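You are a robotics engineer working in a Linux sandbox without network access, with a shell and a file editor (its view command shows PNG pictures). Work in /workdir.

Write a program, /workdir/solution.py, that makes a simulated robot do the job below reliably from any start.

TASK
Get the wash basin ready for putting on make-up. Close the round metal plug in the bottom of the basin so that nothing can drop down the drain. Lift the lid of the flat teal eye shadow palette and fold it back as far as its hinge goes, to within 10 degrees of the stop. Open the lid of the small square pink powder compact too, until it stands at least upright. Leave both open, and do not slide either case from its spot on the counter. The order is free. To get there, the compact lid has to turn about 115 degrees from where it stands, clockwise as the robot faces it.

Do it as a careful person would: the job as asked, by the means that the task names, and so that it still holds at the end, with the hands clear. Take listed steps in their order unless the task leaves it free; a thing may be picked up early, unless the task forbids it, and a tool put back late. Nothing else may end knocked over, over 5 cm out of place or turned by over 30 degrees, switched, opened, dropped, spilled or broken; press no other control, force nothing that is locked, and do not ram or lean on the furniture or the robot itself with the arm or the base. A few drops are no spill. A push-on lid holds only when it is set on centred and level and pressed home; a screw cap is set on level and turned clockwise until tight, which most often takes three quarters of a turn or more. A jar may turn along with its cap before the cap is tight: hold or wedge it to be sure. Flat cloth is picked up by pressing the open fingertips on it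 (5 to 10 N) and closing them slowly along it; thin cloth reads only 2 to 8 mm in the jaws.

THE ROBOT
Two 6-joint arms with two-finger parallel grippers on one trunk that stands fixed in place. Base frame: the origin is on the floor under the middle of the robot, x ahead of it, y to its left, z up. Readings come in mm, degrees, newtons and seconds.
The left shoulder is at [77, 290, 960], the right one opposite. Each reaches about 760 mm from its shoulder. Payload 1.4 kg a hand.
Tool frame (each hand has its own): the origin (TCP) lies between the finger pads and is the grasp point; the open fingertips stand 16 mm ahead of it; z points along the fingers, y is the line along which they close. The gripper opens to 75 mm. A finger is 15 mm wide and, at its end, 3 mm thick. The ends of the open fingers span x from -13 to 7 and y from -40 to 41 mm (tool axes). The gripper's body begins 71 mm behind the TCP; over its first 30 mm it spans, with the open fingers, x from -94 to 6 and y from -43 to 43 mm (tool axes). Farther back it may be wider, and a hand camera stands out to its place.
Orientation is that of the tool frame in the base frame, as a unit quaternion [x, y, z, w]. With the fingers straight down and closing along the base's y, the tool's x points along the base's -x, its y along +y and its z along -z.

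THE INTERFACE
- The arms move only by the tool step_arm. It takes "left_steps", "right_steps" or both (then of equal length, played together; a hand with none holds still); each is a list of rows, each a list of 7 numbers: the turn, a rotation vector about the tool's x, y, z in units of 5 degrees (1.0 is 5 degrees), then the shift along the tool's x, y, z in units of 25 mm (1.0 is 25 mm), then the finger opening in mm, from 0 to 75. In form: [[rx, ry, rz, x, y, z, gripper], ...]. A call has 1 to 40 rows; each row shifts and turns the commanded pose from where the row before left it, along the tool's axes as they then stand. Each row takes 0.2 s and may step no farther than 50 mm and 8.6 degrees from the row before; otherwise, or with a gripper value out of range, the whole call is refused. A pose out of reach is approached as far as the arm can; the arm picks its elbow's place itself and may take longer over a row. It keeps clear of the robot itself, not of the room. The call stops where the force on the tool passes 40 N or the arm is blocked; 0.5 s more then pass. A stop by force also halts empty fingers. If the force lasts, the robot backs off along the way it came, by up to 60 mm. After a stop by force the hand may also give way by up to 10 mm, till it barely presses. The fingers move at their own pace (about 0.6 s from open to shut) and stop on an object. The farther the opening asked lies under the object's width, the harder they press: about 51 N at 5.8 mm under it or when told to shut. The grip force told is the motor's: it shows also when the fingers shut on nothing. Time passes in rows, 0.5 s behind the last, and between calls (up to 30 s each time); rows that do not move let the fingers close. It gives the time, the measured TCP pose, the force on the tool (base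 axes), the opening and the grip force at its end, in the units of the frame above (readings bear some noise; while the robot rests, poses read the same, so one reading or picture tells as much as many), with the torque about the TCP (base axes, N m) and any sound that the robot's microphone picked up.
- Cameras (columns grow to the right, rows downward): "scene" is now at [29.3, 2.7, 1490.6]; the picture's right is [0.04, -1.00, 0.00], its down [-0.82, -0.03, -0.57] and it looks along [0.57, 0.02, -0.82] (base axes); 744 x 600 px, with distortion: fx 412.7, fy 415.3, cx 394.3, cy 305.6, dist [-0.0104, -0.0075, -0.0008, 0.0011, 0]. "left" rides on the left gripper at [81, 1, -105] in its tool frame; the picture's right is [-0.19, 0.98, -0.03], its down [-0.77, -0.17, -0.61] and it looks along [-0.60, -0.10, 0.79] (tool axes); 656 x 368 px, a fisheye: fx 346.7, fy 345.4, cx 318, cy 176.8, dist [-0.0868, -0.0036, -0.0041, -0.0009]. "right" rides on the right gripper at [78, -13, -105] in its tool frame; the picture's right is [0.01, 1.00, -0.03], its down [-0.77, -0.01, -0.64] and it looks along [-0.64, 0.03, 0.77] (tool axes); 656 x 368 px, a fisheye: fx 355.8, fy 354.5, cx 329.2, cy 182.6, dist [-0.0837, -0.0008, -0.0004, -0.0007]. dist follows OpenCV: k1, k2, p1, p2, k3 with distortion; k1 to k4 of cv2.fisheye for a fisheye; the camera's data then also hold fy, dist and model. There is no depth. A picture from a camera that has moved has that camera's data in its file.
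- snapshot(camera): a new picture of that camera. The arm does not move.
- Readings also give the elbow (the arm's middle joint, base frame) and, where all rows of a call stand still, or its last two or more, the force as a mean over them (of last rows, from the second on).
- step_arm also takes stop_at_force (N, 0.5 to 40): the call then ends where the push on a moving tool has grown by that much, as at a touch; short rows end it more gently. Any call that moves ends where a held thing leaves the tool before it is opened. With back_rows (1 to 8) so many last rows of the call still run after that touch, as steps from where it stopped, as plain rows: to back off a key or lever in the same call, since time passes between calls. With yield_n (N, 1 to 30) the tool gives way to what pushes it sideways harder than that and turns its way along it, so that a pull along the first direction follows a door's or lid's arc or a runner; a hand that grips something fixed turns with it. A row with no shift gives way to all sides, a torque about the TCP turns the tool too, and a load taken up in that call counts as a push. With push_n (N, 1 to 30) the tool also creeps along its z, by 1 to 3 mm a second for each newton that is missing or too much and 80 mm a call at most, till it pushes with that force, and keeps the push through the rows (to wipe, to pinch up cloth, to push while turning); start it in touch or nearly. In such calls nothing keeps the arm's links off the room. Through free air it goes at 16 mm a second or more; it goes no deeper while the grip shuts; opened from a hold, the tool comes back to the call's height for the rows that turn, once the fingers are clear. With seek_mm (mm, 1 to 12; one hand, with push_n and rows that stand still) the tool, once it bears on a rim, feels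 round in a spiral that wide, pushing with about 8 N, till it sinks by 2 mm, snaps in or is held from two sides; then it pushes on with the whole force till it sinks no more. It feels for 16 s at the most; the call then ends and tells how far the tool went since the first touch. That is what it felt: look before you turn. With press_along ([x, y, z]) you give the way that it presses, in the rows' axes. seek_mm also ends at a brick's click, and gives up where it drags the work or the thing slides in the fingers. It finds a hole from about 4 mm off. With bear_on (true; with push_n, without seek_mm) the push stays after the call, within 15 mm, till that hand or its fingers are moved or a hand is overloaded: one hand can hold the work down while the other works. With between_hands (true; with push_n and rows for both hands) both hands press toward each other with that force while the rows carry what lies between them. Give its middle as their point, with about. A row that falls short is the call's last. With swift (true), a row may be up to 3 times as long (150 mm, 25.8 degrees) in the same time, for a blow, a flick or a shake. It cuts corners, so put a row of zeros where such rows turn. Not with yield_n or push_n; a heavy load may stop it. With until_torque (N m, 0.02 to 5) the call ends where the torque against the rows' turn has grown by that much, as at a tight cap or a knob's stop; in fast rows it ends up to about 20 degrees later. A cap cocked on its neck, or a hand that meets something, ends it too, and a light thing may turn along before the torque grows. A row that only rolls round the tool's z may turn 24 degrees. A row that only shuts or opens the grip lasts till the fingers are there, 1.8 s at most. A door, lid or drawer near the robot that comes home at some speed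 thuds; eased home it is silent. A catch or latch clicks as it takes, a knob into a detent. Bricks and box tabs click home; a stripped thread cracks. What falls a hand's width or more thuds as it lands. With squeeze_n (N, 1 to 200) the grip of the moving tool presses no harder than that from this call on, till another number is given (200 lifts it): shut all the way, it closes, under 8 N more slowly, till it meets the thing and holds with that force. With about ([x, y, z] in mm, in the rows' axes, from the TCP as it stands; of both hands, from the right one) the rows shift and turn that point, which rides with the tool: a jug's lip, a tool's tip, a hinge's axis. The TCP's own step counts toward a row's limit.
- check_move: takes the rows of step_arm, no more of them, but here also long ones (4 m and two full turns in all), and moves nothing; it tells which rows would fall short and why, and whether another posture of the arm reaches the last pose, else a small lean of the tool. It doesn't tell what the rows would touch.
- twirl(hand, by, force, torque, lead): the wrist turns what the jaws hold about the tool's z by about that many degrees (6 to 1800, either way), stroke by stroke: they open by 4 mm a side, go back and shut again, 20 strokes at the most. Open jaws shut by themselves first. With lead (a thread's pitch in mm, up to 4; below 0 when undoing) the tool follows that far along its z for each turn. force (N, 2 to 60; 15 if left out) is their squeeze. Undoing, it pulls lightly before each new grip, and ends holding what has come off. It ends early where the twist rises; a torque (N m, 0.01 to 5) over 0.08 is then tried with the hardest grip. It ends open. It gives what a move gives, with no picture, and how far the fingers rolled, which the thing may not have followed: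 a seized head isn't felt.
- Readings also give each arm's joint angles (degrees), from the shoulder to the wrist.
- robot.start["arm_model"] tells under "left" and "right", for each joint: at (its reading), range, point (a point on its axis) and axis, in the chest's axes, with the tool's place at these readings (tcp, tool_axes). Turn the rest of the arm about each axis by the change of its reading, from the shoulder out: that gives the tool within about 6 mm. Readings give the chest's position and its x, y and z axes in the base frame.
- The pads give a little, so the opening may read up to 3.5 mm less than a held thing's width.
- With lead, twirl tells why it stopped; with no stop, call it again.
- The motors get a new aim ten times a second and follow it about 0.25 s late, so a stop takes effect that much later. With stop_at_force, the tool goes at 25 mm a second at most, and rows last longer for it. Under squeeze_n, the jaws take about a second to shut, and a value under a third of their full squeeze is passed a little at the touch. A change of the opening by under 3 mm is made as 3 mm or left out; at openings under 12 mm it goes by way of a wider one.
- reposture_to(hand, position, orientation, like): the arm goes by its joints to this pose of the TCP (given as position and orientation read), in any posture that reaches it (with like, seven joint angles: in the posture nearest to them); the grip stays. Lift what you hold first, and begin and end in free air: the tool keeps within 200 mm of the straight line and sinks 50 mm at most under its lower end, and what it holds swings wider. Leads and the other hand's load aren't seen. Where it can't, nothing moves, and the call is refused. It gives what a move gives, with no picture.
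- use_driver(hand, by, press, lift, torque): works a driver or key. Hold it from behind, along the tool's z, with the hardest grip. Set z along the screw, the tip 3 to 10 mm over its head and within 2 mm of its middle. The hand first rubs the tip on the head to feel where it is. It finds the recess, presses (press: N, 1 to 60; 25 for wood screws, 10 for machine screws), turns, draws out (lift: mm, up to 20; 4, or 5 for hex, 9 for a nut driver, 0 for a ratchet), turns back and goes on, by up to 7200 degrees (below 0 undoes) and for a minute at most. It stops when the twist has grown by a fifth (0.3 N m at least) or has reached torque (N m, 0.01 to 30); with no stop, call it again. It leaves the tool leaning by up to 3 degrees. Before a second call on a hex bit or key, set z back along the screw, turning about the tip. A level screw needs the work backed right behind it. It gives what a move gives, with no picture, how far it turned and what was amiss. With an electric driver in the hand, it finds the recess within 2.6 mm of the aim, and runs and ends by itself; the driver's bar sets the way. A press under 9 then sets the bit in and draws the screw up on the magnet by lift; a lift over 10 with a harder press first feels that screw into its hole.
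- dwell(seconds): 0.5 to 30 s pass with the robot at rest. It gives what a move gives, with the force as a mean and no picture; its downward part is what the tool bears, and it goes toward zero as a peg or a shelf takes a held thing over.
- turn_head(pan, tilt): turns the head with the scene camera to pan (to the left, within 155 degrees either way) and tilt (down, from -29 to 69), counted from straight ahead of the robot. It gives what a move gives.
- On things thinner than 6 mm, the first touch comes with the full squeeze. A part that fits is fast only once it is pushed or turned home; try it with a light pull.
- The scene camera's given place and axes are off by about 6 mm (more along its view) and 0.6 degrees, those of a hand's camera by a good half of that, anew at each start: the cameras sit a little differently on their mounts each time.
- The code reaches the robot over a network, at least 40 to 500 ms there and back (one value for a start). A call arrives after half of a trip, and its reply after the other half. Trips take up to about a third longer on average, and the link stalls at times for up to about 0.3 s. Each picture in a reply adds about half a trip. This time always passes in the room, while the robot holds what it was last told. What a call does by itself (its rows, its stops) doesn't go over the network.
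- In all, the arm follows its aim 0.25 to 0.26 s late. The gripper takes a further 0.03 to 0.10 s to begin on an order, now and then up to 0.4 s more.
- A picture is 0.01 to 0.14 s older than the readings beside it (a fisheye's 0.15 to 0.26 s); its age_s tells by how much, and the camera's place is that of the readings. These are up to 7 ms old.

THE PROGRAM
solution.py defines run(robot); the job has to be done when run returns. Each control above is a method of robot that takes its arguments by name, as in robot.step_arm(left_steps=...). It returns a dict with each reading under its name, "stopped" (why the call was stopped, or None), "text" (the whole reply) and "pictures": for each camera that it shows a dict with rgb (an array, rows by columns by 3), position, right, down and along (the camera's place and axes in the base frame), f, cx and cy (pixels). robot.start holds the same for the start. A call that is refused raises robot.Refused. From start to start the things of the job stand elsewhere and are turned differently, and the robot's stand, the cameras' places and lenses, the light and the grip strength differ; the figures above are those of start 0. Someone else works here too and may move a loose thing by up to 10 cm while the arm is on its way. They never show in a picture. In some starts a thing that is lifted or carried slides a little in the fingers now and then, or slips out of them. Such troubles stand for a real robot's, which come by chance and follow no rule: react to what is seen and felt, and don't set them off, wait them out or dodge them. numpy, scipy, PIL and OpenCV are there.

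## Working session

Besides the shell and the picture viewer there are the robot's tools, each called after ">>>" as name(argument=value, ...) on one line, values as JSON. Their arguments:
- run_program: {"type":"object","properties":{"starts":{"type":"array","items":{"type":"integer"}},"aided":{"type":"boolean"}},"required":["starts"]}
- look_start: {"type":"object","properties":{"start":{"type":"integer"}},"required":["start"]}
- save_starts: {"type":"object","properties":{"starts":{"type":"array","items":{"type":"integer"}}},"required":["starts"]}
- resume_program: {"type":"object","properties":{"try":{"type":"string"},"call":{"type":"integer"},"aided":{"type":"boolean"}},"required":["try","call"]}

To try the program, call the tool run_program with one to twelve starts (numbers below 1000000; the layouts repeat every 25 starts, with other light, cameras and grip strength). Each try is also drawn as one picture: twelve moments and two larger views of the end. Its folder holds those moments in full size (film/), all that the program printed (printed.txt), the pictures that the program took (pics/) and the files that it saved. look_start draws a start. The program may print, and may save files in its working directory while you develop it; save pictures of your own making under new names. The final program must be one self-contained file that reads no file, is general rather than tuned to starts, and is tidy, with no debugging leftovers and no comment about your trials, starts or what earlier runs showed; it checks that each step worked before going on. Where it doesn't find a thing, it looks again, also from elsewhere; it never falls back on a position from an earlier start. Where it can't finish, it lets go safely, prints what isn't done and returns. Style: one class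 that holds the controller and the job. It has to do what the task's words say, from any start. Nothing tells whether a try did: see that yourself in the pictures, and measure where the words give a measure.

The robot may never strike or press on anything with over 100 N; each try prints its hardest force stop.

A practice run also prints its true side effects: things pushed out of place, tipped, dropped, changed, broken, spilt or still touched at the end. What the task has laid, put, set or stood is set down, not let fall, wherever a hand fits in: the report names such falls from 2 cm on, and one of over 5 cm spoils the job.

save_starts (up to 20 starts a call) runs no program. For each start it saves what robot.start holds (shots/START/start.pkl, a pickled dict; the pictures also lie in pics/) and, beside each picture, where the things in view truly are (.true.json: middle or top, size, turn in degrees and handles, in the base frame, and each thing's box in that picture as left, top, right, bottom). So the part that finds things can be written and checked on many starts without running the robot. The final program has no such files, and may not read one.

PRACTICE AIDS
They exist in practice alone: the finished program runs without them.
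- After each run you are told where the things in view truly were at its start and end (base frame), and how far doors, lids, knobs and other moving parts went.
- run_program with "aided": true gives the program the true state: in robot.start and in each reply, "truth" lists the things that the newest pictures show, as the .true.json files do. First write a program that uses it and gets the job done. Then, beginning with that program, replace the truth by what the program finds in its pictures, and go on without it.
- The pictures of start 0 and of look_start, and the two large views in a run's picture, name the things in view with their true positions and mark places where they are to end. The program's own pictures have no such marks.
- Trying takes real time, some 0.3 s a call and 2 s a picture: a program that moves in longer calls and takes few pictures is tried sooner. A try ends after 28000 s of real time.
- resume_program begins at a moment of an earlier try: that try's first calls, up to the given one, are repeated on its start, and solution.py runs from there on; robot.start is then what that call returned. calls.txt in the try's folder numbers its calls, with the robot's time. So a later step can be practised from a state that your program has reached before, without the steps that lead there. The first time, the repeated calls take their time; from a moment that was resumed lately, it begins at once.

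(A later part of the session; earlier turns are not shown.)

```bash
cd /workdir && cat src/a_head.py | sed -n 1,75p; cat src/dbg.py
```

```text
"""Closes the basin's plug and opens the eye shadow palette and the powder compact.

Lengths are in mm, angles in degrees, poses are 4 x 4 matrices. A case's frame lies in the middle
of its underside: x along the hinge, y toward the tab, z up.
"""
from functools import cache
from itertools import accumulate, product
from types import SimpleNamespace

import cv2
import numpy as np
from scipy.optimize import least_squares
from scipy.spatial.transform import Rotation

X, Y, Z = np.eye(3)
ORIGIN = np.zeros(3)

# The robot.
HANDS = ("left", "right")
OTHER = {"left": "right", "right": "left"}
MIRROR = {"left": -1, "right": 1}
JOINT_RANGE = np.array([[-148, 173], [-88, 118], [2, 175], [-88, 88], [2, 178], [-118, 118]], float)
STRAIGHT_ELBOW = 13.8
JOINT_PLAY = np.array([0.17, 0.75, 0.18, 0.1, 0.06, 0.15])  # half the dead band that friction makes
JOINT_STIFFNESS = np.array([80, 80, 80, 10, 10, 10]) * 1000.0  # N mm per radian
MOST_LEAD = np.array([1.8, 2.6, 3, 2.8, 2, 2])
PARKED = np.array([12, -32, 97, 10, 70, 0.0])
TIP, EYE = np.array([0, 0, 16.0]), np.array([85, 0, -108.0])
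# Spheres (x, y, z, radius) round the gripper's body, the wrist and the camera, in the tool frame.
HAND_SPHERES = np.array([[x, y, z, 14] for x, z in ((-76, -72), (-8, -48), (-16, -76)) for y in (-46, 46)]
                        + [[-44, 0, -122, 32], [-44, 0, -166, 42], [42, 0, -112, 16], [*EYE, 22]], float)
FINGER_SPHERES = np.array([[x, y, z, r] for x, z, r in ((-3, 2, 14), (-22, -32, 24)) for y in (-38, 38)], float)
SHUT_FINGERS = np.array([[x, y * (3 + back / 10), 16 - back]
                         for back in range(0, 40, 2) for x in (6, -5 - 0.92 * back) for y in (-1, 1)])
FINGER_SHAPE = np.array([[6, 0, 16], [-5, 0, 16], [-85, 0, -71], [6, 0, -71.0]])
BODY_CORNERS = np.array([[6, -43, -71], [6, 43, -71.0]])
WRIST_TO_TOOL = np.array([[0, 0, 1, 166.3], [0, 1, 0, 0], [-1, 0, 0, -44], [0, 0, 0, 1]])

# The cases at their nominal size.
CASE_SIZE = {"palette": (130, 70), "compact": (60, 55)}
SHADED_RIM = {"palette": 1.033, "compact": 1.0}  # from afar, the dark sides hardly count to the size
BASE_TOP, HINGE_HEIGHT, LID_TOP, TAB_LENGTH = 11, 11.7, 19, 3
NEARLY_SHUT, AJAR, STOP = 18, 60, 115  # angles of a lid
OPEN_ENOUGH = {"palette": 108, "compact": 94}
TIPPED = 4  # how far an open case leans back as it is set down
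TIGHT = 73.2  # from this span on, the open jaws go over a case only when they are square to it
DRAG_RADIUS = 50  # how far from the palette's middle the counter's friction acts

# How far a case's place, turn and lid may be from where they are expected.
FAR = np.diag([15, 15, 15, 4, 4, 4, 5])
NEAR = np.diag([4, 4, 4, 1.5, 1.5, 1.5, 1.5])
ON_COUNTER = np.diag([12, 12, 0, 0, 0, 6, 5])

# The wash stand.
USUAL_COUNTER_HEIGHT, PLUG_DEPTH, PLUG_TRAVEL, FLANGE_RADIUS, CAP_RADIUS = 800, 113, 14, 28.3, 17.9
BOWL_SIDE, SIDE_WALL = 210, 346  # to the left of the plug


# ---- geometry

def changed(thing, **news):
    return SimpleNamespace(**{**vars(thing), **news})


def unit(v):
    return np.asarray(v, float) / np.linalg.norm(v, axis=-1, keepdims=True)


def pose(position=ORIGIN, rotation=np.eye(3)):
    result = np.eye(4)
    result[:3, :3], result[:3, 3] = rotation, position
    return result


def turn(axis, degrees, about=ORIGIN):

import pickle,time,traceback
np.set_printoptions(precision=1,suppress=True,linewidth=200)
_print=print
def print(*a,file=None):
    _print(*a,file=Dev.F) if not Dev.F.closed else _print(*a)
class Spy:
    def __init__(s,r): s.r=r;s.start=r.start;s.Refused=r.Refused;s.n=0;s.truth={};s.first={};s.note(r.start)
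    def note(s,res):
        for t in res.get('truth',[]) or []:
            n=t['name']
            if n=='compact lid': n='plid' if np.linalg.norm(np.subtract(t['handles'][0],t['pivot']))>65 else 'clid'
            s.truth[n]=dict(t,n=s.n);s.first.setdefault(n,t)
    def __getattr__(s,k):
        def f(**a):
            res=getattr(s.r,k)(**a);s.n+=1;s.note(res)
            for l in res['text'].split('\n'):
                if k!='snapshot' and l.strip() and not l.startswith(('left_','right_','time_s','chest','head','stops so')) and 'allow a turn' not in l: print(s.n,'TEXT',l[:150])
            return res
        return f
class Dev(Basin):
    F=open('track.txt','w');LOG=[];VIEWS=[];MARKS={}
    def follow(s,paths,**k):
        r=Basin.follow(s,paths,**k)
        for h in paths: s.LOG.append(dict(n=s.robot.n,t=s.state['time_s'],h=h,aim=s.aim[h],tool=s.tool(h),q=s.joints(h),lag=s.lag(h),g=s.width(h),stop=r))
        return r
    def look(s,name):
        v=Basin.look(s,name)
        s.VIEWS.append(dict(v.__dict__,name=name,rgb=v.rgb.astype(np.uint8),n=s.robot.n,truth=dict(s.robot.truth),tools={h:s.tool(h) for h in HANDS},widths={h:s.width(h) for h in HANDS}))
        return v
    def track(s,h,case,*a,**k):
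        try: f=Basin.track(s,h,case,*a,**k)
        finally: s.VIEWS[-1]['guess']=vars(case)
        s.VIEWS[-1]['fit']=vars(f);T=inverse(f.frame)@(s.tool(h) if h in HANDS else case.frame@pose(-TIP));y=T[:3,1]*np.sign(T[np.argmax(np.abs(T[:3,1])),1]);t=s.robot.truth.get(f.kind[0]+'lid',{})
        print(s.robot.n,h[0],f'sup {f.support:.2f} k{f.scale:.3f} L{f.lid:.0f}',apply(T,TIP),'y',np.degrees(y).round().astype(int),h in HANDS and s.width(h),t.get('now'),file=s.F)
        return f
    def take(s,case,grip,*a,**k):
        T=getattr(grip,'frame',np.eye(4));print('TAKE',case.kind,getattr(grip,'hand',0),apply(T,TIP),T[:3,2]*100,'score',np.round(grip.score))
        return Basin.take(s,case,grip,*a,**k)
    def set_down(s,h,home,stance):
        s.mark('down%d'%s.robot.n,args=(h,home,stance));k=s.held[h].kind
        Basin.set_down(s,h,home,stance);print('DOWN',k,round(stance))
    def where(s,k):
        t=s.robot.truth.get(k[0]+'lid');t0=s.robot.first.get(k[0]+'lid')
        if not t: return ''
        c=[np.add(x['pivot'],np.cross(Z,x['axis'])*CASE_SIZE[k][1]/2) for x in (t0,t)]
        return 'true %.0f off %s yaw %.0f'%(t['now'],(c[1]-c[0]).round(),np.degrees(np.arctan2(np.cross(t0['axis'],t['axis'])[2],np.dot(t0['axis'],t['axis']))))
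    def from_above(s,case):
        f=Basin.from_above(s,case);e=inverse(case.frame)@f.frame
        print('SEEN',f.kind,'lid %.0f'%f.lid,(f.frame-case.frame)[:2,3].round(),twist(e)[2].round(),s.where(f.kind));return f
    def turning_plan(s,case,spot,deg,ease):
        h=s.homes.get(case.kind,case).frame;r=Basin.turning_plan(s,case,spot,deg,ease)
        print('AT',(case.frame-h)[:2,3].round(),twist(inverse(h)@case.frame)[2].round(),s.where(case.kind))
        if r[1]: f=case.frame@r[1].motion;print('  PLAN',deg,'cost %.0f'%r[0],r[1].point[:2].round(),'pull'*r[1].pulls,'to',(f-h)[:2,3].round(),twist(inverse(h)@f)[2].round())
        return r
    def approach(s,case,grip,*a):
        if hasattr(grip,'stroke'): print('  WAY',apply(grip.frame,TIP),grip.frame[:3,2]*100,grip.stroke,'score %.0f'%grip.score)
        return Basin.approach(s,case,grip,*a)
    def fold_back(s,case):
        s.mark('spread%d'%s.robot.n,args=(case,));print('SPREAD');Basin.fold_back(s,case)
    def open_in_hands(s,setting):
        s.mark('up%d'%s.robot.n,args=(setting,));print('SETTING',setting.place,setting.lid,round(setting.score));return Basin.open_in_hands(s,setting)
    def survey(s):
        Basin.survey(s)
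        if 'tip-out tray' in s.robot.truth: e=inverse(s.true_room())@s.room;print('ROOM',e[:3,3],twist(e)[2].round(1))
        s.mark('plug')
    def press_down(s,h,target,force):
        r=Basin.press_down(s,h,target,force);print('PRESS',h,force,'aim',apply(target,TIP),'level %.0f'%r);return r
    def open_case(s,kind):
        s.mark(kind);return Basin.open_case(s,kind)
    def mark(s,tag,**extra):
        print('MARK',tag,s.robot.n,s.state['time_s'])
        s.MARKS[tag]=(s.state['time_s'],pickle.dumps(dict({k:v for k,v in s.__dict__.items() if k not in('robot','state','seen')},**extra)))
    def true_room(s):
        T=s.robot.truth;o=np.array(T['basin stopper']['centre'],float);v=np.array(T['tip-out tray']['axis'],float);v=unit(v*np.sign(v[1]))
        return pose(o+97*Z,np.column_stack([np.cross(v,Z),v,Z]))
    def tell(s,*names):
        print('     true',*[' '.join(f'{k} {t[k]}' for k in('centre','now','yaw','tilt') if k in t)+' |' for t in(s.robot.truth.get(n,{}) for n in names)])
def run(robot):
    b=Dev(Spy(robot))
    if 'RESUME' in globals(): b.__dict__.update(pickle.loads(RESUME))
    try: job(b)
    except Exception: print(''.join(l for l in traceback.format_exc().splitlines(True)[-9:] if '^^' not in l))
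    pickle.dump(dict(log=b.LOG,marks=b.MARKS),open('log.pkl','wb'));pickle.dump(b.VIEWS,open('views.pkl','wb'));b.F.close();print(' '*3000)
_drop=cap_drop
def cap_drop(*a):
    r=_drop(*a);print('DROP',r);return r
```

```bash
cd /workdir && cat dev/tr; cut -c1-220 runs/101_start118/printed.txt | head -80
```

```text
#!/bin/sh
# tr RUN [all]: the dev log of each start of a run
cd /workdir; for D in $(ls -d runs/$1*); do echo "== $D $(tail -1 $D/calls.txt)"; if [ -n "$2" ]; then cat $D/track.txt; else grep -v ' sup \|^MARK\|^TAKE' $D/track.txt; fi | cut -c1-200; done
                                                                                                                                                                                                                            
```

```bash
cd /workdir && dev/tr 101_start118 all; dev/tr 101_start105; cat dev/lg2.py; cat dev/fits.py
```

```text
== runs/101_start118 87 196.5 s step_arm
ROOM [-4.2 -3.6 -7. ] 0.0
MARK plug 17 9.7
MARK palette 17 9.7
20 l sup 0.96 k1.056 L0 [-64.6  52.   64.7] y [  3 -40  41] 75.0 -0.0
22 l sup 0.95 k1.056 L0 [ 87.3 103.  100.6] y [  6 -39  41] 75.0 -0.0
AT [0. 0.] 0.0 true -0 off [0. 0. 0.] yaw 0
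  PLAN 64 cost 29 [ 55. -37.]  to [8. 0.] 11.0
AT [0. 0.] 0.0 true -0 off [0. 0. 0.] yaw 0
  PLAN -69 cost 37 [ 48. -37.] pull to [-20.   5.] -23.0
26 l sup 0.82 k1.056 L0 [ -47.5 -117.4   64. ] y [ 9 34 45] 75.0 -0.0
29 l sup 0.87 k1.056 L0 [-22.1 -85.1  63.1] y [10 35 44] 0.0 -0.0
32 l sup 0.63 k1.056 L0 [ 25.  -73.6  43.3] y [11 36 43] 0.0 -0.0
34 l sup 0.60 k1.056 L0 [ 55.5 -54.8  35.8] y [11 35 44] 0.0 -0.0
37 l sup 0.58 k1.056 L0 [ 55.5 -56.1  36.8] y [11 35 44] 0.0 -0.0
AT [6. 4.] 3.0 true -0 off [6. 4. 0.] yaw 4
  PLAN 59.0 cost 29 [-48. -37.] pull to [-12.   1.] 23.0
52 l sup 0.89 k1.057 L0 [-58.6 -89.7  59.2] y [-4 38 43] 75.0 -0.0
55 l sup 0.79 k1.057 L0 [-48.3 -65.8  53.7] y [-1 41 40] 15.4 -0.0
58 l sup 0.79 k1.057 L0 [-44.1 -52.7  31.8] y [-1 41 40] 15.4 -0.0
62 l sup 0.67 k1.057 L0 [-41.2 -47.6  30.5] y [-2 41 40] 15.4 -0.0
66 l sup 0.65 k1.057 L0 [-40.2 -47.2  32.4] y [-1 41 40] 15.4 -0.0
AT [ 55. -77.] 91.0 true -0 off [ 59. -79.  -3.] yaw 91
TAKE palette 0 [ 0.  0. 16.] [  0.   0. 100.] score -inf
Trying again: palette, as the palette is out of the fingers' reach.
MARK palette 79 168.3
AT [ 55. -77.] 91.0 true -0 off [ 59. -79.  -3.] yaw 91
AT [ 55. -77.] 91.0 true -0 off [ 59. -79.  -3.] yaw 91
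TAKE palette 0 [ 0.  0. 16.] [  0.   0. 100.] score -inf
Trying again: palette, as the palette is out of the fingers' reach.
MARK palette 83 182.8
AT [ 55. -77.] 91.0 true -0 off [ 59. -79.  -3.] yaw 91
AT [ 55. -77.] 91.0 true -0 off [ 59. -79.  -3.] yaw 91
TAKE palette 0 [ 0.  0. 16.] [  0.   0. 100.] score -inf
Not done: palette, as the palette is out of the fingers' reach.
== runs/101_start105 154 391.1 s step_arm
ROOM [ 3.9 19.   2. ] 1.0
AT [0. 0.] 0.0 true -0 off [0. 0. 0.] yaw 0
  PLAN 69 cost 34 [27. 37.] pull to [-18.   0.] 12.0
AT [0. 0.] 0.0 true -0 off [0. 0. 0.] yaw 0
  PLAN -59 cost 45 [-47.  37.] pull to [-17.   5.] -20.0
AT [ 4. -1.] -3.0 true -0 off [ 3. -1.  0.] yaw -3
  PLAN 69.0 cost 35 [48. 37.] pull to [-17.  -2.] 20.0
AT [ 8. -4.] -10.0 true -0 off [ 7. -4. -1.] yaw -9
  PLAN 79.0 cost 99 [47. 36.] pull to [-16.  -3.] 16.0
AT [-8. -4.] 9.0 true -0 off [-7. -4.  0.] yaw 9
  PLAN 59.0 cost 61 [-55.  37.]  to [14.  3.] 38.0
AT [34.  2.] 40.0 true -0 off [35.  2. -2.] yaw 40
  PLAN 29.0 cost 76 [47. 37.] pull to [ 16. -17.] 69.0
AT [ 31. -12.] 55.0 true -0 off [ 32. -11.  -2.] yaw 55
  PLAN 14.0 cost 105 [47. 36.] pull to [ 23. -23.] 69.0
AT [ 33. -11.] 53.0 true -0 off [ 33. -10.  -2.] yaw 53
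Trying again: palette, as the palette is out of the fingers' reach.
AT [ 33. -11.] 53.0 true -0 off [ 33. -10.  -2.] yaw 53
Trying again: palette, as the palette is out of the fingers' reach.
AT [ 33. -11.] 53.0 true -0 off [ 33. -10.  -2.] yaw 53
Not done: palette, as the palette is out of the fingers' reach.
exec(open('/workdir/dev/vw.py').read())
d=dirs(sys.argv[1])[-1];L=pickle.load(open(d+'/log.pkl','rb'))
for e in L['log']:
    if int(sys.argv[2])<=e['n']<=int(sys.argv[3]): print(e['n'],e['h'][0],e['tool'][:3,3],'q',e['q'].round(),'lag',e['lag'],e['g'],(e['stop'] or '')[:30])
# fits.py RUN [n ...] : overlays of the tracked fits
exec(open('/workdir/dev/vw.py').read())
d=dirs(sys.argv[1])[-1];V=[v for v in views(d) if (str(v.n) in sys.argv[2:] if sys.argv[2:] else hasattr(v,'guess'))];ims=[]
for v in V:
    im=bgr(v)
    if hasattr(v,'guess'): dots(im,outline(v,SimpleNamespace(**getattr(v,'fit',v.guess)))[1][::2],(0,0,255) if hasattr(v,'fit') else (0,255,255))
    ims.append(cv2.resize(im,(520,292),interpolation=cv2.INTER_AREA) if v.fisheye else crop(im,np.array(im.shape[1::-1])/2-[0,60],520,292,.9)[0])
sheet(ims,min(3,len(ims)),[v.tag for v in V])
```

```bash
cd /workdir && python dev/lg2.py 101_start118 55 76; python dev/fits.py 101_start118 52 55 58 62 66; ls runs/101_start118 runs/101_start118/film
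```

```text
56 l [706.6 179.5 843.4] q [ 17.  72.  34.  37. 103. -77.] lag [ 0.1  0.1 -1.5  1.   0.1  0.1] 15.4 
57 l [708.  178.8 852. ] q [ 17.  72.  33.  37. 103. -77.] lag [ 0.   0.5 -2.1  1.3  0.3  0.1] 15.4 
59 l [714.2 180.6 858.6] q [ 17.  72.  32.  37. 101. -77.] lag [-0.2  0.3  0.1 -0.3 -0.3 -0.1] 15.4 
60 l [716.  177.8 851. ] q [ 17.  74.  28.  39. 100. -78.] lag [-0.2 -0.2  1.3 -1.  -0.2 -0.5] 15.4 
61 l [715.7 177.9 848. ] q [ 17.  74.  29.  38. 100. -77.] lag [-0.2 -0.2  1.  -0.6 -0.1 -0.6] 15.4 
63 l [716.2 177.5 845.9] q [ 17.  75.  29.  38. 100. -78.] lag [-0.2 -0.3  1.2 -0.9 -0.1 -0.7] 15.4 
64 l [716.9 177.5 840.1] q [ 17.  75.  30.  37. 100. -78.] lag [-0.2 -0.5  0.7 -0.3  0.1 -0.6] 15.4 
65 l [717.7 177.6 849.4] q [ 17.  75.  28.  39. 100. -78.] lag [-0.1 -0.7  1.7 -1.4  0.3 -0.6] 15.4 
67 l [723.1 180.  833.6] q [ 16.  74.  33.  32.  98. -80.] lag [-0.4 -0.  -0.2  0.8 -0.8 -0.5] 15.4 
68 l [723.2 179.9 833.7] q [ 16.  74.  33.  32.  98. -80.] lag [-0.3 -0.1 -0.7  1.6 -0.7 -0.3] 15.4 
69 l [734.9 180.8 837.2] q [ 14.  78.  25.  36.  90. -81.] lag [-0.3 -1.6  3.5 -1.6 -0.4 -0.4] 15.4 
70 l [736.1 180.3 842.1] q [ 14.  78.  24.  37.  90. -81.] lag [-0.3 -1.8  4.7 -2.8 -0.4 -0.4] 15.4 
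71 l [737.1 181.3 836.3] q [ 14.  75.  32.  30.  90. -81.] lag [-0.2 -0.  -0.2  0.2 -0.3 -0.4] 15.4 
72 l [736.5 181.5 836.6] q [ 14.  75.  32.  30.  90. -81.] lag [-0.2  0.   0.5 -0.  -0.4 -0.4] 15.4 
73 l [699.9 175.8 823. ] q [ 15.  63.  57.  18.  91. -80.] lag [ 0.7 -0.2  1.8  3.5 -0.9  0.7] 15.1 
74 l [689.1 174.7 854.4] q [ 16.  59.  58.  23.  92. -79.] lag [-0.  -1.6  0.5 -0.2 -0.6 -0. ] 15.4 
75 l [675.5 201.3 924.5] q [ 13.  48.  61.  29.  90. -81.] lag [-0.3 -0.8  0.4  0.3 -0.6 -0.6] 15.4 
76 l [ 353.1  179.  1360.9] q [ 12. -32.  97.  10.  70.  -0.] lag [-0.4 -0.4  0.5  0.1 -0.4  0.3] 15.4 
runs/101_start118:
calls.txt
film
film.png
log.pkl
pics
printed.txt
solution.py
track.txt
views.pkl

runs/101_start118/film:
00_0s.png
01_11s.png
02_26s.png
03_62s.png
04_80s.png
05_99s.png
06_119s.png
07_141s.png
08_158s.png
09_168s.png
10_183s.png
11_197s.png
```

View /workdir/dev/t.png

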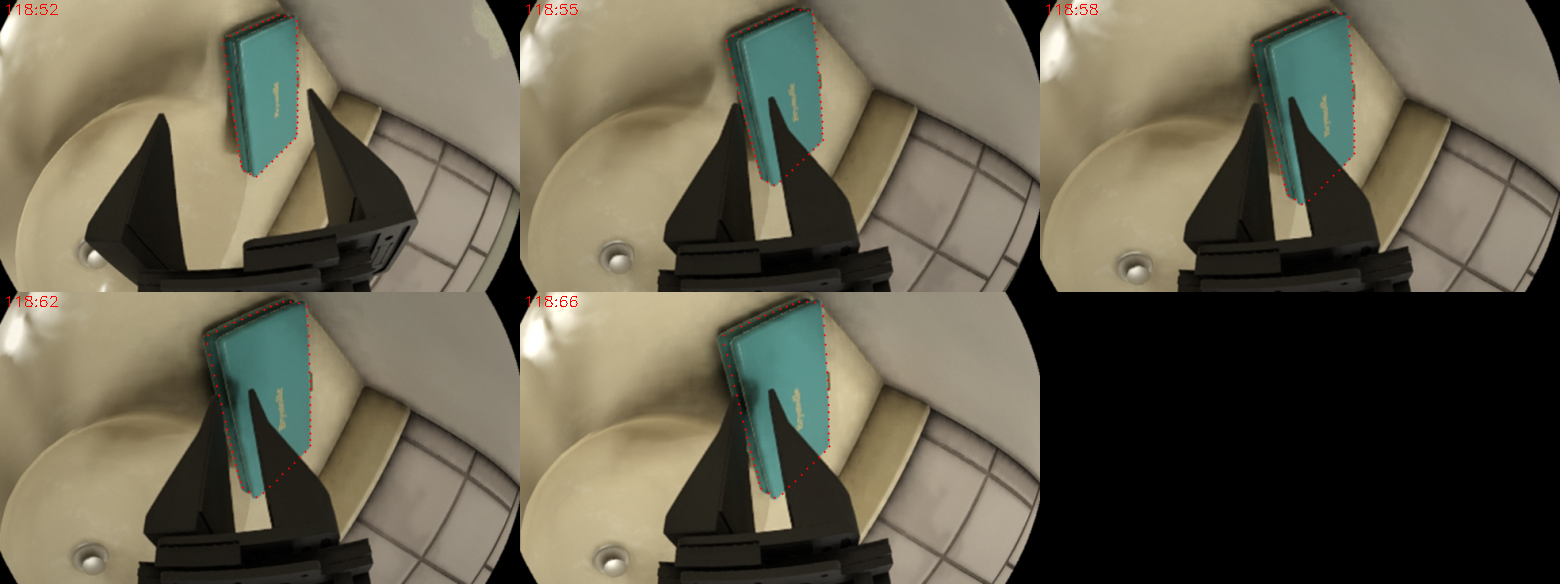

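```bash
cd /workdir && cat dev/slide.py; cat dev/vw.py | head -40; cat dev/o15.py; diff /tmp/src_c14/b_ways.py src/b_ways.py | grep '^<'; grep -n "def lifting_grips" -A14 src/*.py
```

```text
exec(open('/workdir/dev/vw.py').read())
import pickle,re,glob
rows=[]
for d in sorted(glob.glob('runs/'+sys.argv[1]+'_*')):
    T=open(d+'/track.txt').read()
    if '\nAT ' not in T: continue
    L=pickle.load(open(d+'/log.pkl','rb'));st=pickle.loads(list(L['marks'].values())[-1][1])
    if 'palette' not in st['homes']: continue
    h=st['homes']['palette'];R=inverse(st['room']);last=None;plans=[];sup=None
    for l in T.split('\n'):
        n=[float(x) for x in re.findall(r'-?\d+\.?\d*',l)]
        if ' l sup ' in l: sup=n
        if l.startswith('TAKE'): plans=[]
        if l.startswith('AT '):
            g=pose([n[0],n[1],0])@h.frame@turn(Z,n[2])
            if plans and sup:
                _,deg,pt=min(plans);e=inverse(f)@g;a=twist(e)[2]
                p=min(rim_pushes(h,deg),key=lambda p:np.linalg.norm(p.point[:2]-pt))
                away=unit((f[:3,3]-shoulder('left'))*[1,1,0]);far=f[:3,:3]@p.outward@away
                q=[x for x in L['log'] if x['n']<sup[0]][-1]['q']
                piv=np.linalg.solve(np.eye(2)-e[:2,:2],e[:2,3]) if abs(a)>4 else np.zeros(2)
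                rows.append((int(abs(p.outward[0])),round(far,1),'%s %s deg %3.0f got %3.0f pivot %s model %s tip %s slant %.0f roll %.0f v %.0f'%(d[5:].replace('start',''),pt,deg,a,(piv*np.sign(pt)).round(),(p.pivot[:2]*np.sign(pt)).round(),np.round(sup[4:7]),q[1:4].sum()-90,q[5],apply(R@f,p.point)[1])))
                plans=[]
            f=g;sup=None
        if 'PLAN' in l: plans.append((n[1],n[6]-twist(inverse(h.frame)@f)[2],n[2:4]))
for r in sorted(rows): print(*r)
import glob,pickle,sys
exec(''.join(open(f).read() for f in sorted(glob.glob('/workdir/src/[a-z]_*.py'))))
np.set_printoptions(precision=1,suppress=True,linewidth=200)
def dirs(pat): return sorted(glob.glob('/workdir/runs/'+pat+('' if '_' in pat else '_*')),key=lambda d:(d.split('_start')[0],int(d.split('start')[-1])))
def views(d):
    out=[SimpleNamespace(**v) for v in pickle.load(open(d+'/views.pkl','rb'))]
    for v in out: v.rgb=v.rgb.astype(np.float32);v.tag=d.split('start')[-1]+':'+str(v.n)
    return out
def pix(v,P): return project(v,apply(inverse(v.camera),P))
def bgr(v): return np.ascontiguousarray(v.rgb[...,::-1].astype(np.uint8))
def crop(im,c,w,h,s=1):
    M=np.array([[s,0,w/2-s*c[0]],[0,s,h/2-s*c[1]]],float);return cv2.warpAffine(im,M,(w,h),flags=cv2.INTER_CUBIC),M
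def dots(im,uv,col=(0,0,255),M=None,r=1):
    for p in np.reshape(uv,(-1,2)):
        if M is not None: p=M@np.r_[p,1]
        if np.abs(p).max()<5000: cv2.circle(im,(int(round(p[0])),int(round(p[1]))),r,col,-1)
def sheet(ims,cols,tags=None,out='/workdir/dev/t.png'):
    ims=[i.copy() for i in ims]
    for i,t in zip(ims,tags or []): cv2.putText(i,str(t),(3,14),0,.5,(0,0,255),1)
    while len(ims)%cols: ims.append(ims[0]*0)
    cv2.imwrite(out,np.vstack([np.hstack(ims[i:i+cols]) for i in range(0,len(ims),cols)]))
def true_case(v,kind):
    t=v.truth[kind[0]+'lid'];c=np.array(t['centre'],float);a=unit(np.array(t['axis'])*[1,1,0])
    s=v.truth.get('powder compact' if kind=='compact' else 'eye shadow palette',{}).get('size')
    k=s[0]/CASE_SIZE[kind][0] if s else 1
    return SimpleNamespace(kind=kind,scale=k,lid=0,frame=pose(c-15.4*k*Z,axes(Z,a)))
def show_fit(v,c,w=390,h=300,s=1.5):
    P=outline(v,c)[1];im,M=crop(bgr(v),(P.min(0)+P.max(0))/2,w,h,s);dots(im,P[::2],M=M,r=1);return im
# o15 RUN... : turning pushes replayed offline; end-face pushes slide by a share
exec(open('/workdir/dev/lays.py').read())
import time,os
SL=float(os.environ.get('SL',0))
_rg=rim_grips
def rim_grips(p,r): return [changed(g,motion=getattr(p,'motion',0),point=p.point,pulls=p.pulls) for g in _rg(p,r)]
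for s in sys.argv[1:]:
    d=glob.glob('/workdir/runs/%s'%s)[0];L=pickle.load(open(d+'/log.pkl','rb'));st=pickle.loads(list(L['marks'].values())[-1][1])
    b,_=layout(int(s.split('start')[1])%25);c=st['homes']['palette'];b.room=st['room'];b.slipped=[];b.held={};b.homes={'palette':c};b.aim={'left':pose()};t=time.time();cur=[c];cs=[]
    def plan(*a): r=Basin.turning_plan(b,*a);cs.append((float(a[2]),round(min(999,r[0]))));return r
    def approach(case,p):
        if p.score==-np.inf: raise RuntimeError
        m=p.motion;end=apply(m,p.point);a=twist(m)[2]*(1-SL)
        f=case.frame@pose(end-p.point)@turn(Z,a,p.point);cur[0]=changed(case,frame=f);r=inverse(b.room)@f
        print(s,cs[-2:],p.point[:2].round(),"pull" if p.pulls else "push","s%.0f c%.0f o%.0f"%(p.score,p.cost,p.opening),"off",(f-c.frame)[:2,3].round(),'->',r[:2,3].round(),twist(inverse(c.frame)@f)[2].round(),round(max(-99,b.best_grip(f,b.lifting_grips(c)).score)),'%.0fs'%(time.time()-t));cs.clear();return case
    b.turning_plan=plan;b.approach=approach;b.settle=b.move=b.withdraw=b.travel=lambda *a,**k:0;b.spot=lambda k:cur[0];b.tool=lambda h:pose()
    try: b.swivel(c);print(s,'end',cs)
    except RuntimeError: print(s,'stuck')
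<     """Pushes on the sides of a shut case that turn it by an angle, each about the pivot that friction gives it."""
<     for (normal, share, rub), side in product(((Y, 0.8, 0), (Y, 0.55, 0.3), (Y, 0.3, 0.3), (X, 0.55, 0.85)), (1, -1)):
<         outward, along = side * normal, np.sign(degrees) * side * np.cross(Z, normal)
<         yield SimpleNamespace(point=point, outward=outward, pivot=pivot, degrees=degrees,
<                               motion=turn(Z, degrees, pivot), cost=4 + 15 * rub ** 2)
< def side_push(rotation, depth, point, outward, motions):
<     """Shut fingertips that come down beside a point of the lid's rim and follow it through the case's motions."""
<     frame = pose(point - [*touch[:2], lowest[2] + depth], rotation)
<     before, slant = pose((2 + depth / 3) * outward) @ frame, np.degrees(np.arccos(rotation[2] @ unit(EYE - TIP)))
<     later = [pose(apply(motion, point) - point) @ frame for motion in motions]
<     return SimpleNamespace(way=[pose((depth + 12) * Z) @ before, before], frame=before, later=later,
<                            normal=Z, rise=20, opening=0, span=0, part="none",
<                            cost=0.3 * (lowest - touch) @ outward + 12 - depth + 0.05 * slant + 3 * max(0, slant - 72))
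src/e_case.py:5:    def lifting_grips(case):
src/e_case.py-6-        if case.kind == "compact":
src/e_case.py-7-            choices = [(0, 0, X), (0, 0, Y)]
src/e_case.py-8-        else:
src/e_case.py-9-            end = CASE_SIZE[case.kind][0] * case.scale / 2 - 10
src/e_case.py-10-            choices = product([side * x for x in (30, 42, end) for side in (-1, 1)], (-8, -4, 0, 4, 8), [Y])
src/e_case.py-11-        grips = []
src/e_case.py-12-        for (x, roll, across), lean, side, deepest in product(choices, range(-60, 61, 4), (1, -1), (12, 9)):
src/e_case.py-13-            depth = deepest + abs(lean) / 20 - 1.1 * abs(roll)
src/e_case.py-14-            if depth > 5:
src/e_case.py-15-                grip = edge_grip(case, x, lean, side, depth, roll=roll, across=across)
src/e_case.py-16-                grips.append(changed(grip, cost=grip.cost + 0.5 * abs(roll) + 14 - depth))
src/e_case.py-17-        return grips
src/e_case.py-18-
src/e_case.py-19-    @staticmethod
```

```bash
cd /workdir && cat src/d_job.py; grep -n "def approach" -A32 src/e_case.py; grep -n "def settle" -A22 src/c_robot.py; grep -n "def loaded" -A12 src/c_robot.py
```

```text
    # ---- finding things

    def spot(self, kind):
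        """Finds a shut case with the head's camera, turning the head and the arms aside if need be."""
        for attempt, pan in enumerate((None, 15, 45, -15)):
            if pan is not None:
                self.state.update(self.robot.turn_head(pan=pan, tilt=52))
            if attempt > 1:
                self.follow({hand: self.sweep(hand, PARKED - [0, 0, 8 * attempt, 0, 0, 0]) for hand in HANDS})
            view = self.look("scene")
            case = spot_case(view, kind, USUAL_COUNTER_HEIGHT)
            if case is not None:
                return changed(case, tab=tab_evidence(view, case))
        raise RuntimeError(f"the {kind} is nowhere to be seen")

    def spot_again(self, case):
        """Finds the shut palette after it has turned by less than a right angle."""
        found = self.spot(case.kind)
        return changed(found, frame=found.frame @ turn(Z, 180 * (found.frame[:3, 1] @ case.frame[:3, 1] < 0)))

    def survey(self):
        """Sets the room's frame: over the plug on the counter's level, x toward the taps."""
        self.calibrate()
        palette, compact = (self.spot(kind).frame[:3, 3] for kind in CASE_SIZE)
        view = self.first_view = self.seen
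        plug, clearness = spot_plug(view, (palette + compact) / 2 - PLUG_DEPTH * Z, 230)
        if clearness < 0.025:
            raise RuntimeError("the plug is nowhere to be seen")
        heading = edge_heading(view, plug + PLUG_DEPTH * Z)
        turns = [spin(2, heading + quarter * np.pi / 2) for quarter in range(4)]
        self.room = pose(plug + PLUG_DEPTH * Z, max(turns, key=lambda r: r[:, 1] @ (palette - compact)))
        self.bottle_front = max(20, apply(inverse(self.room), compact)[0] + 55)

    def calibrate(self):
        """Raises the hands and finds how their cameras sit, from the fingertips against changing backgrounds."""
        views = {hand: [] for hand in HANDS}
        for swing in (60, 45, 30, 15, 0):
            self.follow({hand: self.sweep(hand, PARKED + [0, 0, 0, swing, 0, 0]) for hand in HANDS})
            for hand in HANDS:
                views[hand].append(self.look(hand))
        for hand, (*others, view) in views.items():
            light = np.percentile([each.rgb.max(-1) for each in (*others, view)], 75, axis=0)
            self.mount[hand] = fit_mount(view, light, inverse(self.tool(hand)) @ view.camera)

    def track(self, name, case, spread, least=0.18, any_lid=False):
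        """The case as a new picture shows it; the columns of spread are the changes that are to be expected."""
        view = self.look(name)
        rough = match_case(view, case, spread, any_lid) if case.lid or any_lid or spread.max() > 5 else case
        fit = fit_case(view, rough, np.clip(spread, -5, 5), (5, 3, 3) if rough.lid else (12, 6, 4, 3))
        if fit.support < 0.7 and rough is case:
            other = fit_case(view, match_case(view, case, 2 * spread), spread, (8, 4, 3))
            fit = other if other.miss < fit.miss - 0.15 else fit
        if fit.support < least:
            raise RuntimeError(f"the {name} camera has lost the {case.kind}")
        return fit

    @staticmethod
    def nearer_hand(case):
        return min(HANDS, key=lambda hand: np.linalg.norm(case.frame[:3, 3] - shoulder(hand)))

    def inspect(self, kind):
        """Finds a case and, from close by, the side that bears its tab."""
        case = self.spot(kind)
        centre = apply(case.frame, LID_TOP * Z)
        hand = self.nearer_hand(case)
        postures, tab = self.viewpoints(hand, centre), case.tab
        for _ in range(4):
            if not postures:
                break
            self.travel(hand, postures[0])
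            close = self.track(hand, case, FAR, least=0.5)
            tab = tab + tab_evidence(self.seen, close)
            if np.diff(np.sort(tab))[-1] > 0.12:
                break
            eyes = [apply(chain(hand, q)[0], EYE) for q in postures]
            postures = [q for q, eye in zip(postures, eyes) if np.linalg.norm(eye - eyes[0]) > 50]
        self.travel(hand, PARKED)
        if np.linalg.norm(self.spot(kind).frame[:3, 3] - case.frame[:3, 3]) > 5:
            raise RuntimeError(f"the {kind} has been moved")
        return changed(case, frame=case.frame @ turn(Z, 90 * np.argmax(tab)))

    def off_wall(self, case):
        """The case shifted by as little as its lid needs to fold back beside the wall."""
        lid = apply(lid_swing(case, STOP), rounded_box(*CASE_SIZE[case.kind], HINGE_HEIGHT, LID_TOP) * case.scale)
        excess = max(0, apply(inverse(self.room) @ case.frame, lid)[:, 1].max() - SIDE_WALL)
        return changed(case, frame=pose(-excess * self.room[:3, 1]) @ case.frame)

    def from_above(self, case):
        """The case where the head's camera sees it on the counter, with the arms out of the way."""
        for hand in HANDS:
            self.travel(hand, PARKED)
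        return self.track("scene", case, ON_COUNTER, least=0.15, any_lid=True)

69:    def approach(self, case, grip, any_lid=False):
70-        """Follows a grip's way in, steering by the hand's camera. Returns the case as last seen."""
71-        def placed(tool):
72-            swing = case.lid * (case.lid > NEARLY_SHUT) - grip.lid if grip.part in ("lid", "faces") else 0
73-            return case.frame @ lid_swing(case, swing) @ tool
74-
75-        def missing(tool):
76-            return apply(inverse(placed(tool)) @ self.tool(hand), TIP) - TIP
77-
78-        if grip.score == -np.inf:
79-            raise RuntimeError(f"the {case.kind} is out of the fingers' reach")
80-        hand, planned, tight = grip.hand, case, grip.span * case.scale > TIGHT
81-        self.opening[hand] = 75.0
82-        start = inverse(case.frame) @ self.aside(hand, case.frame @ stand_off(case, grip))
83-        self.travel(hand, self.posture(hand, case.frame @ start))
84-        case = self.track(hand, case, FAR, least=0.25 if case.lid else 0.4, any_lid=any_lid)
85-        self.held = {holder: with_lid(held, case.lid) for holder, held in self.held.items()}
86-        if self.held and abs(case.lid - grip.lid) > 20:
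87-            raise RuntimeError("the lid doesn't stand as expected")
88-        self.homes.setdefault(case.kind, planned)
89-        if tight:
90-            self.open_wide(hand)
91-        self.opening[hand] = grip.opening
92-        outward = grip.normal @ grip.frame[:3, :3]
93-        self.exits[hand] = outward + unit(EYE - TIP)
94-        for share in (0.2, 0.65) if grip.rise > 10 else (0, 0.3, 0.65):
95-            self.settle(hand, placed((1 - share) * start + share * grip.way[0]), tries=2, within=4, mm=15)
96-            case = self.track(hand, case, NEAR)
97-        self.untouched = self.seen, case
98-        resting, way, index, again = case, [*grip.way, grip.way[-1]], 0, False
99-        for _ in range(len(way) + 13):
100-            target = placed(way[index])
101-            along = unit(np.cross(target[:3, 1], target[:3, :3] @ outward))
128:    def settle(self, hand, target, point=TIP, tries=4, within=1.5, mm=8):
129-        """Brings a tool point to its place in the target pose, leaving the last millimetres to the light joints."""
130-        goal, wanted = apply(target, point), self.posture(hand, target, point)
131-        for _ in range(tries):
132-            q, here = self.joints(hand), apply(self.tool(hand), point)
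133-            change = wanted - q
134-            miss = np.linalg.norm(goal - here)
135-            coarse = miss > 9 or abs(change[1:4].sum()) > 3.5 or np.abs(change[[0, 4, 5]]).max() > 4
136-            change *= np.abs(change) > ([0.35, 0.5, 0, 0, 0, 0.4] if coarse else [0.5, 90, 90, 90, 0, 0.6])
137-            rest = goal - here - apply(chain(hand, q + change)[0], point) + apply(chain(hand, q)[0], point)
138-            light = np.radians(jacobian(hand, q + change, point)[:3]) * [0, 0, 1, 1, 1, 0]
139-            change += light.T @ np.linalg.solve(light @ light.T + 0.3 * np.eye(3),
140-                                                rest - 0.3 * (not coarse) * (goal - here))
141-            lead = self.lag(hand) + JOINT_PLAY * (np.sign(change) - self.way[hand]) * (np.abs(change) > 0.5)
142-            lead = np.clip(lead, -MOST_LEAD, MOST_LEAD)
143-            count = int(max(miss / mm, np.abs(change).max() / 4)) + 1
144-            postures = [q + lead + change * min(1, step / count) for step in range(1, count + 2)]
145-            eased = postures[-1] - JOINT_PLAY * np.eye(6)[1] * (np.sign(change[1]) or self.way[hand][1])
146-            path = [chain(hand, posture)[0] for posture in postures + [eased, eased]]
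147-            if self.move(hand, *path, mm=45) or "leant" in self.state["text"]:
148-                raise RuntimeError(f"the {hand} arm is in something's way")
149-            if np.linalg.norm(apply(self.tool(hand), point) - goal) < within:
150-                return
116:    def loaded(hand, tool, force):
117-        """The aim at which the soft arm, staying in this pose, exerts a force with its fingertips."""
118-        q = joints_for(hand, tool)
119-        return chain(hand, q + np.degrees(force @ jacobian(hand, q, TIP)[:3] / JOINT_STIFFNESS))[0]
120-
121-    def press_on(self, hand, force):
122-        """Pushes with the fingertips for a moment. A hand that holds the work pushes back."""
123-        shares = np.r_[np.linspace(0, 1, 9), 1, 1, np.linspace(1, 0.15, 6)]
124-        forces = {hand: force, **{holder: -force for holder in self.held}}
125-        self.follow({side: [self.loaded(side, self.aim[side], share * forces[side]) for share in shares]
126-                     for side in forces})
127-
128-    def settle(self, hand, target, point=TIP, tries=4, within=1.5, mm=8):
```

```bash
cd /workdir && python dev/slide.py '09[1-9]' | cut -c1-170; python dev/slide.py 101 | cut -c1-170; sed -n 101,135p src/e_case.py
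```

```text
0 -1.0 091_73 [21.0, 38.0] deg -15 got -13 pivot [-84. -27.] model [-82. -20.] tip [26. 46. 19.] slant 48 roll -32 v 278
0 -1.0 092_103 [20.0, 36.0] deg  -7 got -11 pivot [-125.   12.] model [-87. -22.] tip [16. 34. 22.] slant 48 roll -14 v 283
0 -1.0 092_105 [68.0, 20.0] deg  34 got  20 pivot [-39. -87.] model [-53.  -0.] tip [80. 17. 24.] slant 35 roll -65 v 290
0 -1.0 093_118 [-69.0, -20.0] deg  32 got  17 pivot [ -8. -40.] model [-52.   0.] tip [-79. -19.  17.] slant 44 roll -52 v 268
0 -1.0 095_105 [68.0, 20.0] deg  23 got  11 pivot [ -65. -116.] model [-53.  -0.] tip [79. 16. 24.] slant 35 roll -66 v 290
0 -1.0 095_118 [55.0, -37.0] deg  21 got  17 pivot [-67. -10.] model [-46.  -0.] tip [ 58. -47.  13.] slant 28 roll -95 v 195
0 -1.0 095_130 [-68.0, 20.0] deg -20 got  -5 pivot [-15. -79.] model [-53.   0.] tip [-81.  14.  14.] slant 34 roll -66 v 215
0 -1.0 095_30 [53.0, 36.0] deg -20 got -23 pivot [-46.  10.] model [-47.  -0.] tip [62. 39. 19.] slant 36 roll -66 v 290
0 -0.9 092_105 [-55.0, 37.0] deg  40 got  34 pivot [-49.  13.] model [-46.   0.] tip [-42.  58.   1.] slant 16 roll -95 v 181
0 -0.9 093_118 [55.0, -37.0] deg  16 got  14 pivot [-38.   7.] model [-46.  -0.] tip [ 55. -51.  13.] slant 28 roll -94 v 192
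0 -0.9 093_123 [38.0, 37.0] deg -25 got -35 pivot [-38. -10.] model [-53. -13.] tip [39. 49. 14.] slant 52 roll -32 v 258
0 -0.9 094_124 [-65.0, -19.0] deg  33 got   2 pivot [-0. -0.] model [-55.   0.] tip [-76.  -7.  25.] slant 43 roll -61 v 262
0 -0.9 095_118 [-69.0, -21.0] deg  16 got  12 pivot [   9. -141.] model [-52.   0.] tip [-84. -20.  23.] slant 41 roll -53 v 264
0 -0.9 095_124 [52.0, -35.0] deg  16 got  15 pivot [-63. -19.] model [-48.  -0.] tip [ 54. -47.  14.] slant 25 roll -80 v 206
0 -0.8 095_124 [-64.0, -19.0] deg  29 got  15 pivot [ -2. -82.] model [-55.   0.] tip [-74. -19.  14.] slant 44 roll 81 v 260
0 -0.6 093_118 [38.0, -37.0] deg   8 got   9 pivot [-67.   7.] model [-53. -13.] tip [ 38. -49.  13.] slant 28 roll -87 v 219
0 -0.4 093_116 [-66.0, -20.0] deg  14 got   2 pivot [-0. -0.] model [-54.   0.] tip [-76. -15.  15.] slant 48 roll 84 v 244
0 -0.4 095_116 [-66.0, -20.0] deg  14 got   2 pivot [-0. -0.] model [-54.   0.] tip [-77. -16.  12.] slant 48 roll 84 v 244
0 0.2 093_116 [-53.0, 36.0] deg  14 got   2 pivot [-0.  0.] model [-47.   0.] tip [-57.  54.  25.] slant 35 roll -62 v 298
0 0.4 093_116 [-53.0, 36.0] deg  14 got  10 pivot [-44.  -7.] model [-47.   0.] tip [-53.  48.  16.] slant 29 roll -64 v 317
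0 0.4 095_116 [-53.0, 36.0] deg  14 got  13 pivot [-48.  -3.] model [-47.   0.] tip [-53.  51.  17.] slant 29 roll -65 v 317
0 0.6 092_105 [37.0, -36.0] deg  14 got   6 pivot [-46. -11.] model [-54. -13.] tip [ 37. -54.  17.] slant 34 roll 90 v 308
0 0.6 095_124 [-35.0, 34.0] deg  19 got  12 pivot [-70. -43.] model [-57. -14.] tip [-32.  51.  16.] slant 33 roll 109 v 310
0 0.7 093_118 [-38.0, 37.0] deg  23 got  10 pivot [-13. -22.] model [-53. -13.] tip [-38.  56.  16.] slant 35 roll 85 v 305
0 0.9 092_111 [52.0, 35.0] deg -29 got -20 pivot [-65.  11.] model [-48.  -0.] tip [58. 45. 16.] slant 50 roll -56 v 299
0 0.9 093_123 [38.0, -37.0] deg  56 got  45 pivot [-19.   4.] model [-53. -13.] tip [ 44. -50.  18.] slant 43 roll -53 v 248
0 0.9 094_124 [-36.0, 35.0] deg  24 got  20 pivot [-49. -13.] model [-56. -14.] tip [-43.  55.  25.] slant 29 roll 92 v 306
0 0.9 095_30 [-52.0, -35.0] deg -34 got -42 pivot [-1. -3.] model [-47.   0.] tip [-54. -52.  20.] slant 23 roll -63 v 226
0 1.0 091_73 [-56.0, -38.0] deg -30 got -31 pivot [-24.  17.] model [-45.   0.] tip [-54. -59.  14.] slant 45 roll 70 v 207
0 1.0 095_130 [-54.0, -36.0] deg -36 got -13 pivot [-504. -961.] model [-46.   0.] tip [-63. -60.  18.] slant 17 roll -62 v 251
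0 -1.0 101_105 [-55.0, 37.0] deg  29 got  31 pivot [-78. -13.] model [-46.   0.] tip [-50.  54.  35.] slant 35 roll 103 v 200
0 -1.0 101_105 [27.0, 37.0] deg  12 got  -3 pivot [0. 0.] model [-92.  -0.] tip [34. 44. 31.] slant 45 roll 79 v 274
0 -1.0 101_105 [47.0, 36.0] deg  26 got  19 pivot [-48.  -6.] model [-53.  -0.] tip [51. 50. 29.] slant 43 roll 92 v 302
0 -1.0 101_105 [48.0, 37.0] deg  23 got  -7 pivot [-38.  16.] model [-53.  -0.] tip [54. 46. 34.] slant 41 roll 77 v 295
0 -1.0 101_118 [-48.0, -37.0] deg  20 got  88 pivot [-16. -66.] model [-52.   0.] tip [-40. -47.  32.] slant 51 roll -78 v 272
0 -1.0 101_118 [55.0, -37.0] deg  11 got   3 pivot [ 0. -0.] model [-46.  -0.] tip [ 56. -56.  37.] slant 43 roll -93 v 195
0 -1.0 101_130 [-55.0, 37.0] deg  22 got  23 pivot [-59. -12.] model [-46.   0.] tip [-59.  48.  34.] slant 31 roll -83 v 202
0 -1.0 101_130 [27.0, 37.0] deg  12 got  -9 pivot [-62.  12.] model [-92.  -0.] tip [32. 46. 32.] slant 46 roll 80 v 276
0 -1.0 101_130 [47.0, 36.0] deg  26 got  17 pivot [-53. -12.] model [-53.  -0.] tip [51. 50. 29.] slant 42 roll 92 v 305
0 -0.9 101_124 [52.0, -35.0] deg  16 got  13 pivot [-65. -17.] model [-48.  -0.] tip [ 56. -52.  35.] slant 30 roll -74 v 206
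0 -0.9 101_130 [48.0, 37.0] deg  26 got   9 pivot [-129.  -84.] model [-53.  -0.] tip [42. 48. 28.] slant 47 roll -72 v 269
0 -0.8 101_105 [47.0, 37.0] deg  29 got  15 pivot [-44. -33.] model [-53.  -0.] tip [42. 46. 31.] slant 38 roll -58 v 274
0 -0.8 101_124 [-45.0, -34.0] deg  15 got   8 pivot [-52.  -1.] model [-55.   0.] tip [-40. -44.  27.] slant 45 roll -56 v 261
0 -0.7 101_124 [-44.0, -34.0] deg  15 got   5 pivot [-54. -30.] model [-55.   0.] tip [-45. -44.  29.] slant 51 roll -68 v 246
0 -0.7 101_130 [47.0, 37.0] deg  15 got  17 pivot [-14.  -1.] model [-53.  -0.] tip [47. 46. 29.] slant 51 roll -71 v 236
0 -0.6 101_105 [47.0, 36.0] deg  14 got  -2 pivot [0. 0.] model [-53.  -0.] tip [48. 48. 28.] slant 43 roll -69 v 248
0 -0.6 101_124 [-25.0, -34.0] deg  12 got   9 pivot [-50. -12.] model [-97.   0.] tip [-24. -45.  28.] slant 47 roll -66 v 233
0 -0.5 101_124 [-25.0, -34.0] deg  14 got   1 pivot [-0. -0.] model [-97.   0.] tip [-26. -46.  29.] slant 38 roll -65 v 248
0 -0.5 101_124 [-44.0, -34.0] deg  14 got  -3 pivot [-0. -0.] model [-55.   0.] tip [-42. -45.  29.] slant 43 roll -52 v 221
0 -0.5 101_124 [19.0, -34.0] deg  19 got   8 pivot [-164. -117.] model [-89. -22.] tip [ 20. -48.  31.] slant 36 roll 106 v 222
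0 -0.4 101_124 [-25.0, -34.0] deg  14 got  -1 pivot [-0. -0.] model [-97.   0.] tip [-26. -47.  30.] slant 38 roll -65 v 244
0 -0.4 101_124 [-44.0, -34.0] deg  14 got  -2 pivot [-0. -0.] model [-55.   0.] tip [-47. -46.  27.] slant 42 roll -66 v 244
            along = unit(np.cross(target[:3, 1], target[:3, :3] @ outward))
            target[:3, 3] += along * np.clip((apply(self.tool(hand), TIP) - apply(target, TIP)) @ along, -1, 1)
            self.settle(hand, target, tries=3, mm=4)
            case = self.track(hand, case, NEAR, least=0 if index else 0.18)
            if tight and not self.held and np.hypot(*twist(inverse(resting.frame) @ case.frame)[:2]) > 8:
                self.tries_left = 0
                raise RuntimeError(f"the {case.kind} is too wide for the jaws and tips under them")
            if tight and index >= len(way) - 2 and missing(way[index]) @ outward > 2.5:
                self.press_on(hand, case.frame[:3, :3] @ grip.normal * (-6 if self.held else -8))
                case = self.track(hand, case, NEAR, least=0)
            miss = missing(way[index])
            caught = grip.span > 0 and miss @ outward > 5.5 and not (tight and 2 < index < len(way) - 2)
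            if caught and again:
                index, again = 0, False
            else:
                again = caught or (not again and index == 0 and np.linalg.norm(miss * [1, 2, 1]) > 6)
                index += not again
            if index >= len(way) - (np.linalg.norm(miss) < 3):
                return case
        raise RuntimeError(f"the {hand} fingers don't get round the {case.kind}")

    def take(self, case, grip, any_lid=False):
        """Pinches the case. Returns where it stood before it was touched, as this arm reads it."""
        case, hand = self.approach(case, grip, any_lid), grip.hand
        expected = grip.span * case.scale
        width = self.grip(hand, max(0, expected - 9), squeeze_n=20) + 0.4
        short, on_fingers = width < expected - 6, self.held and width > expected + 2.5
        if short or on_fingers:
            self.grip(hand, grip.opening)
            self.settle(hand, self.tool(hand) @ pose((-6 if short else 4) * unit(self.exits[hand])), tries=2, mm=4)
            width = self.grip(hand, max(0, expected - 9), squeeze_n=20) + 0.4
        if abs(width - expected) > 2.5 + 0.04 * expected * (not self.held):
            raise RuntimeError(f"the {hand} hand has missed the {case.kind}")
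        if not self.held and not case.lid:
            case = rescaled(self.seen, case, width / grip.span)
```

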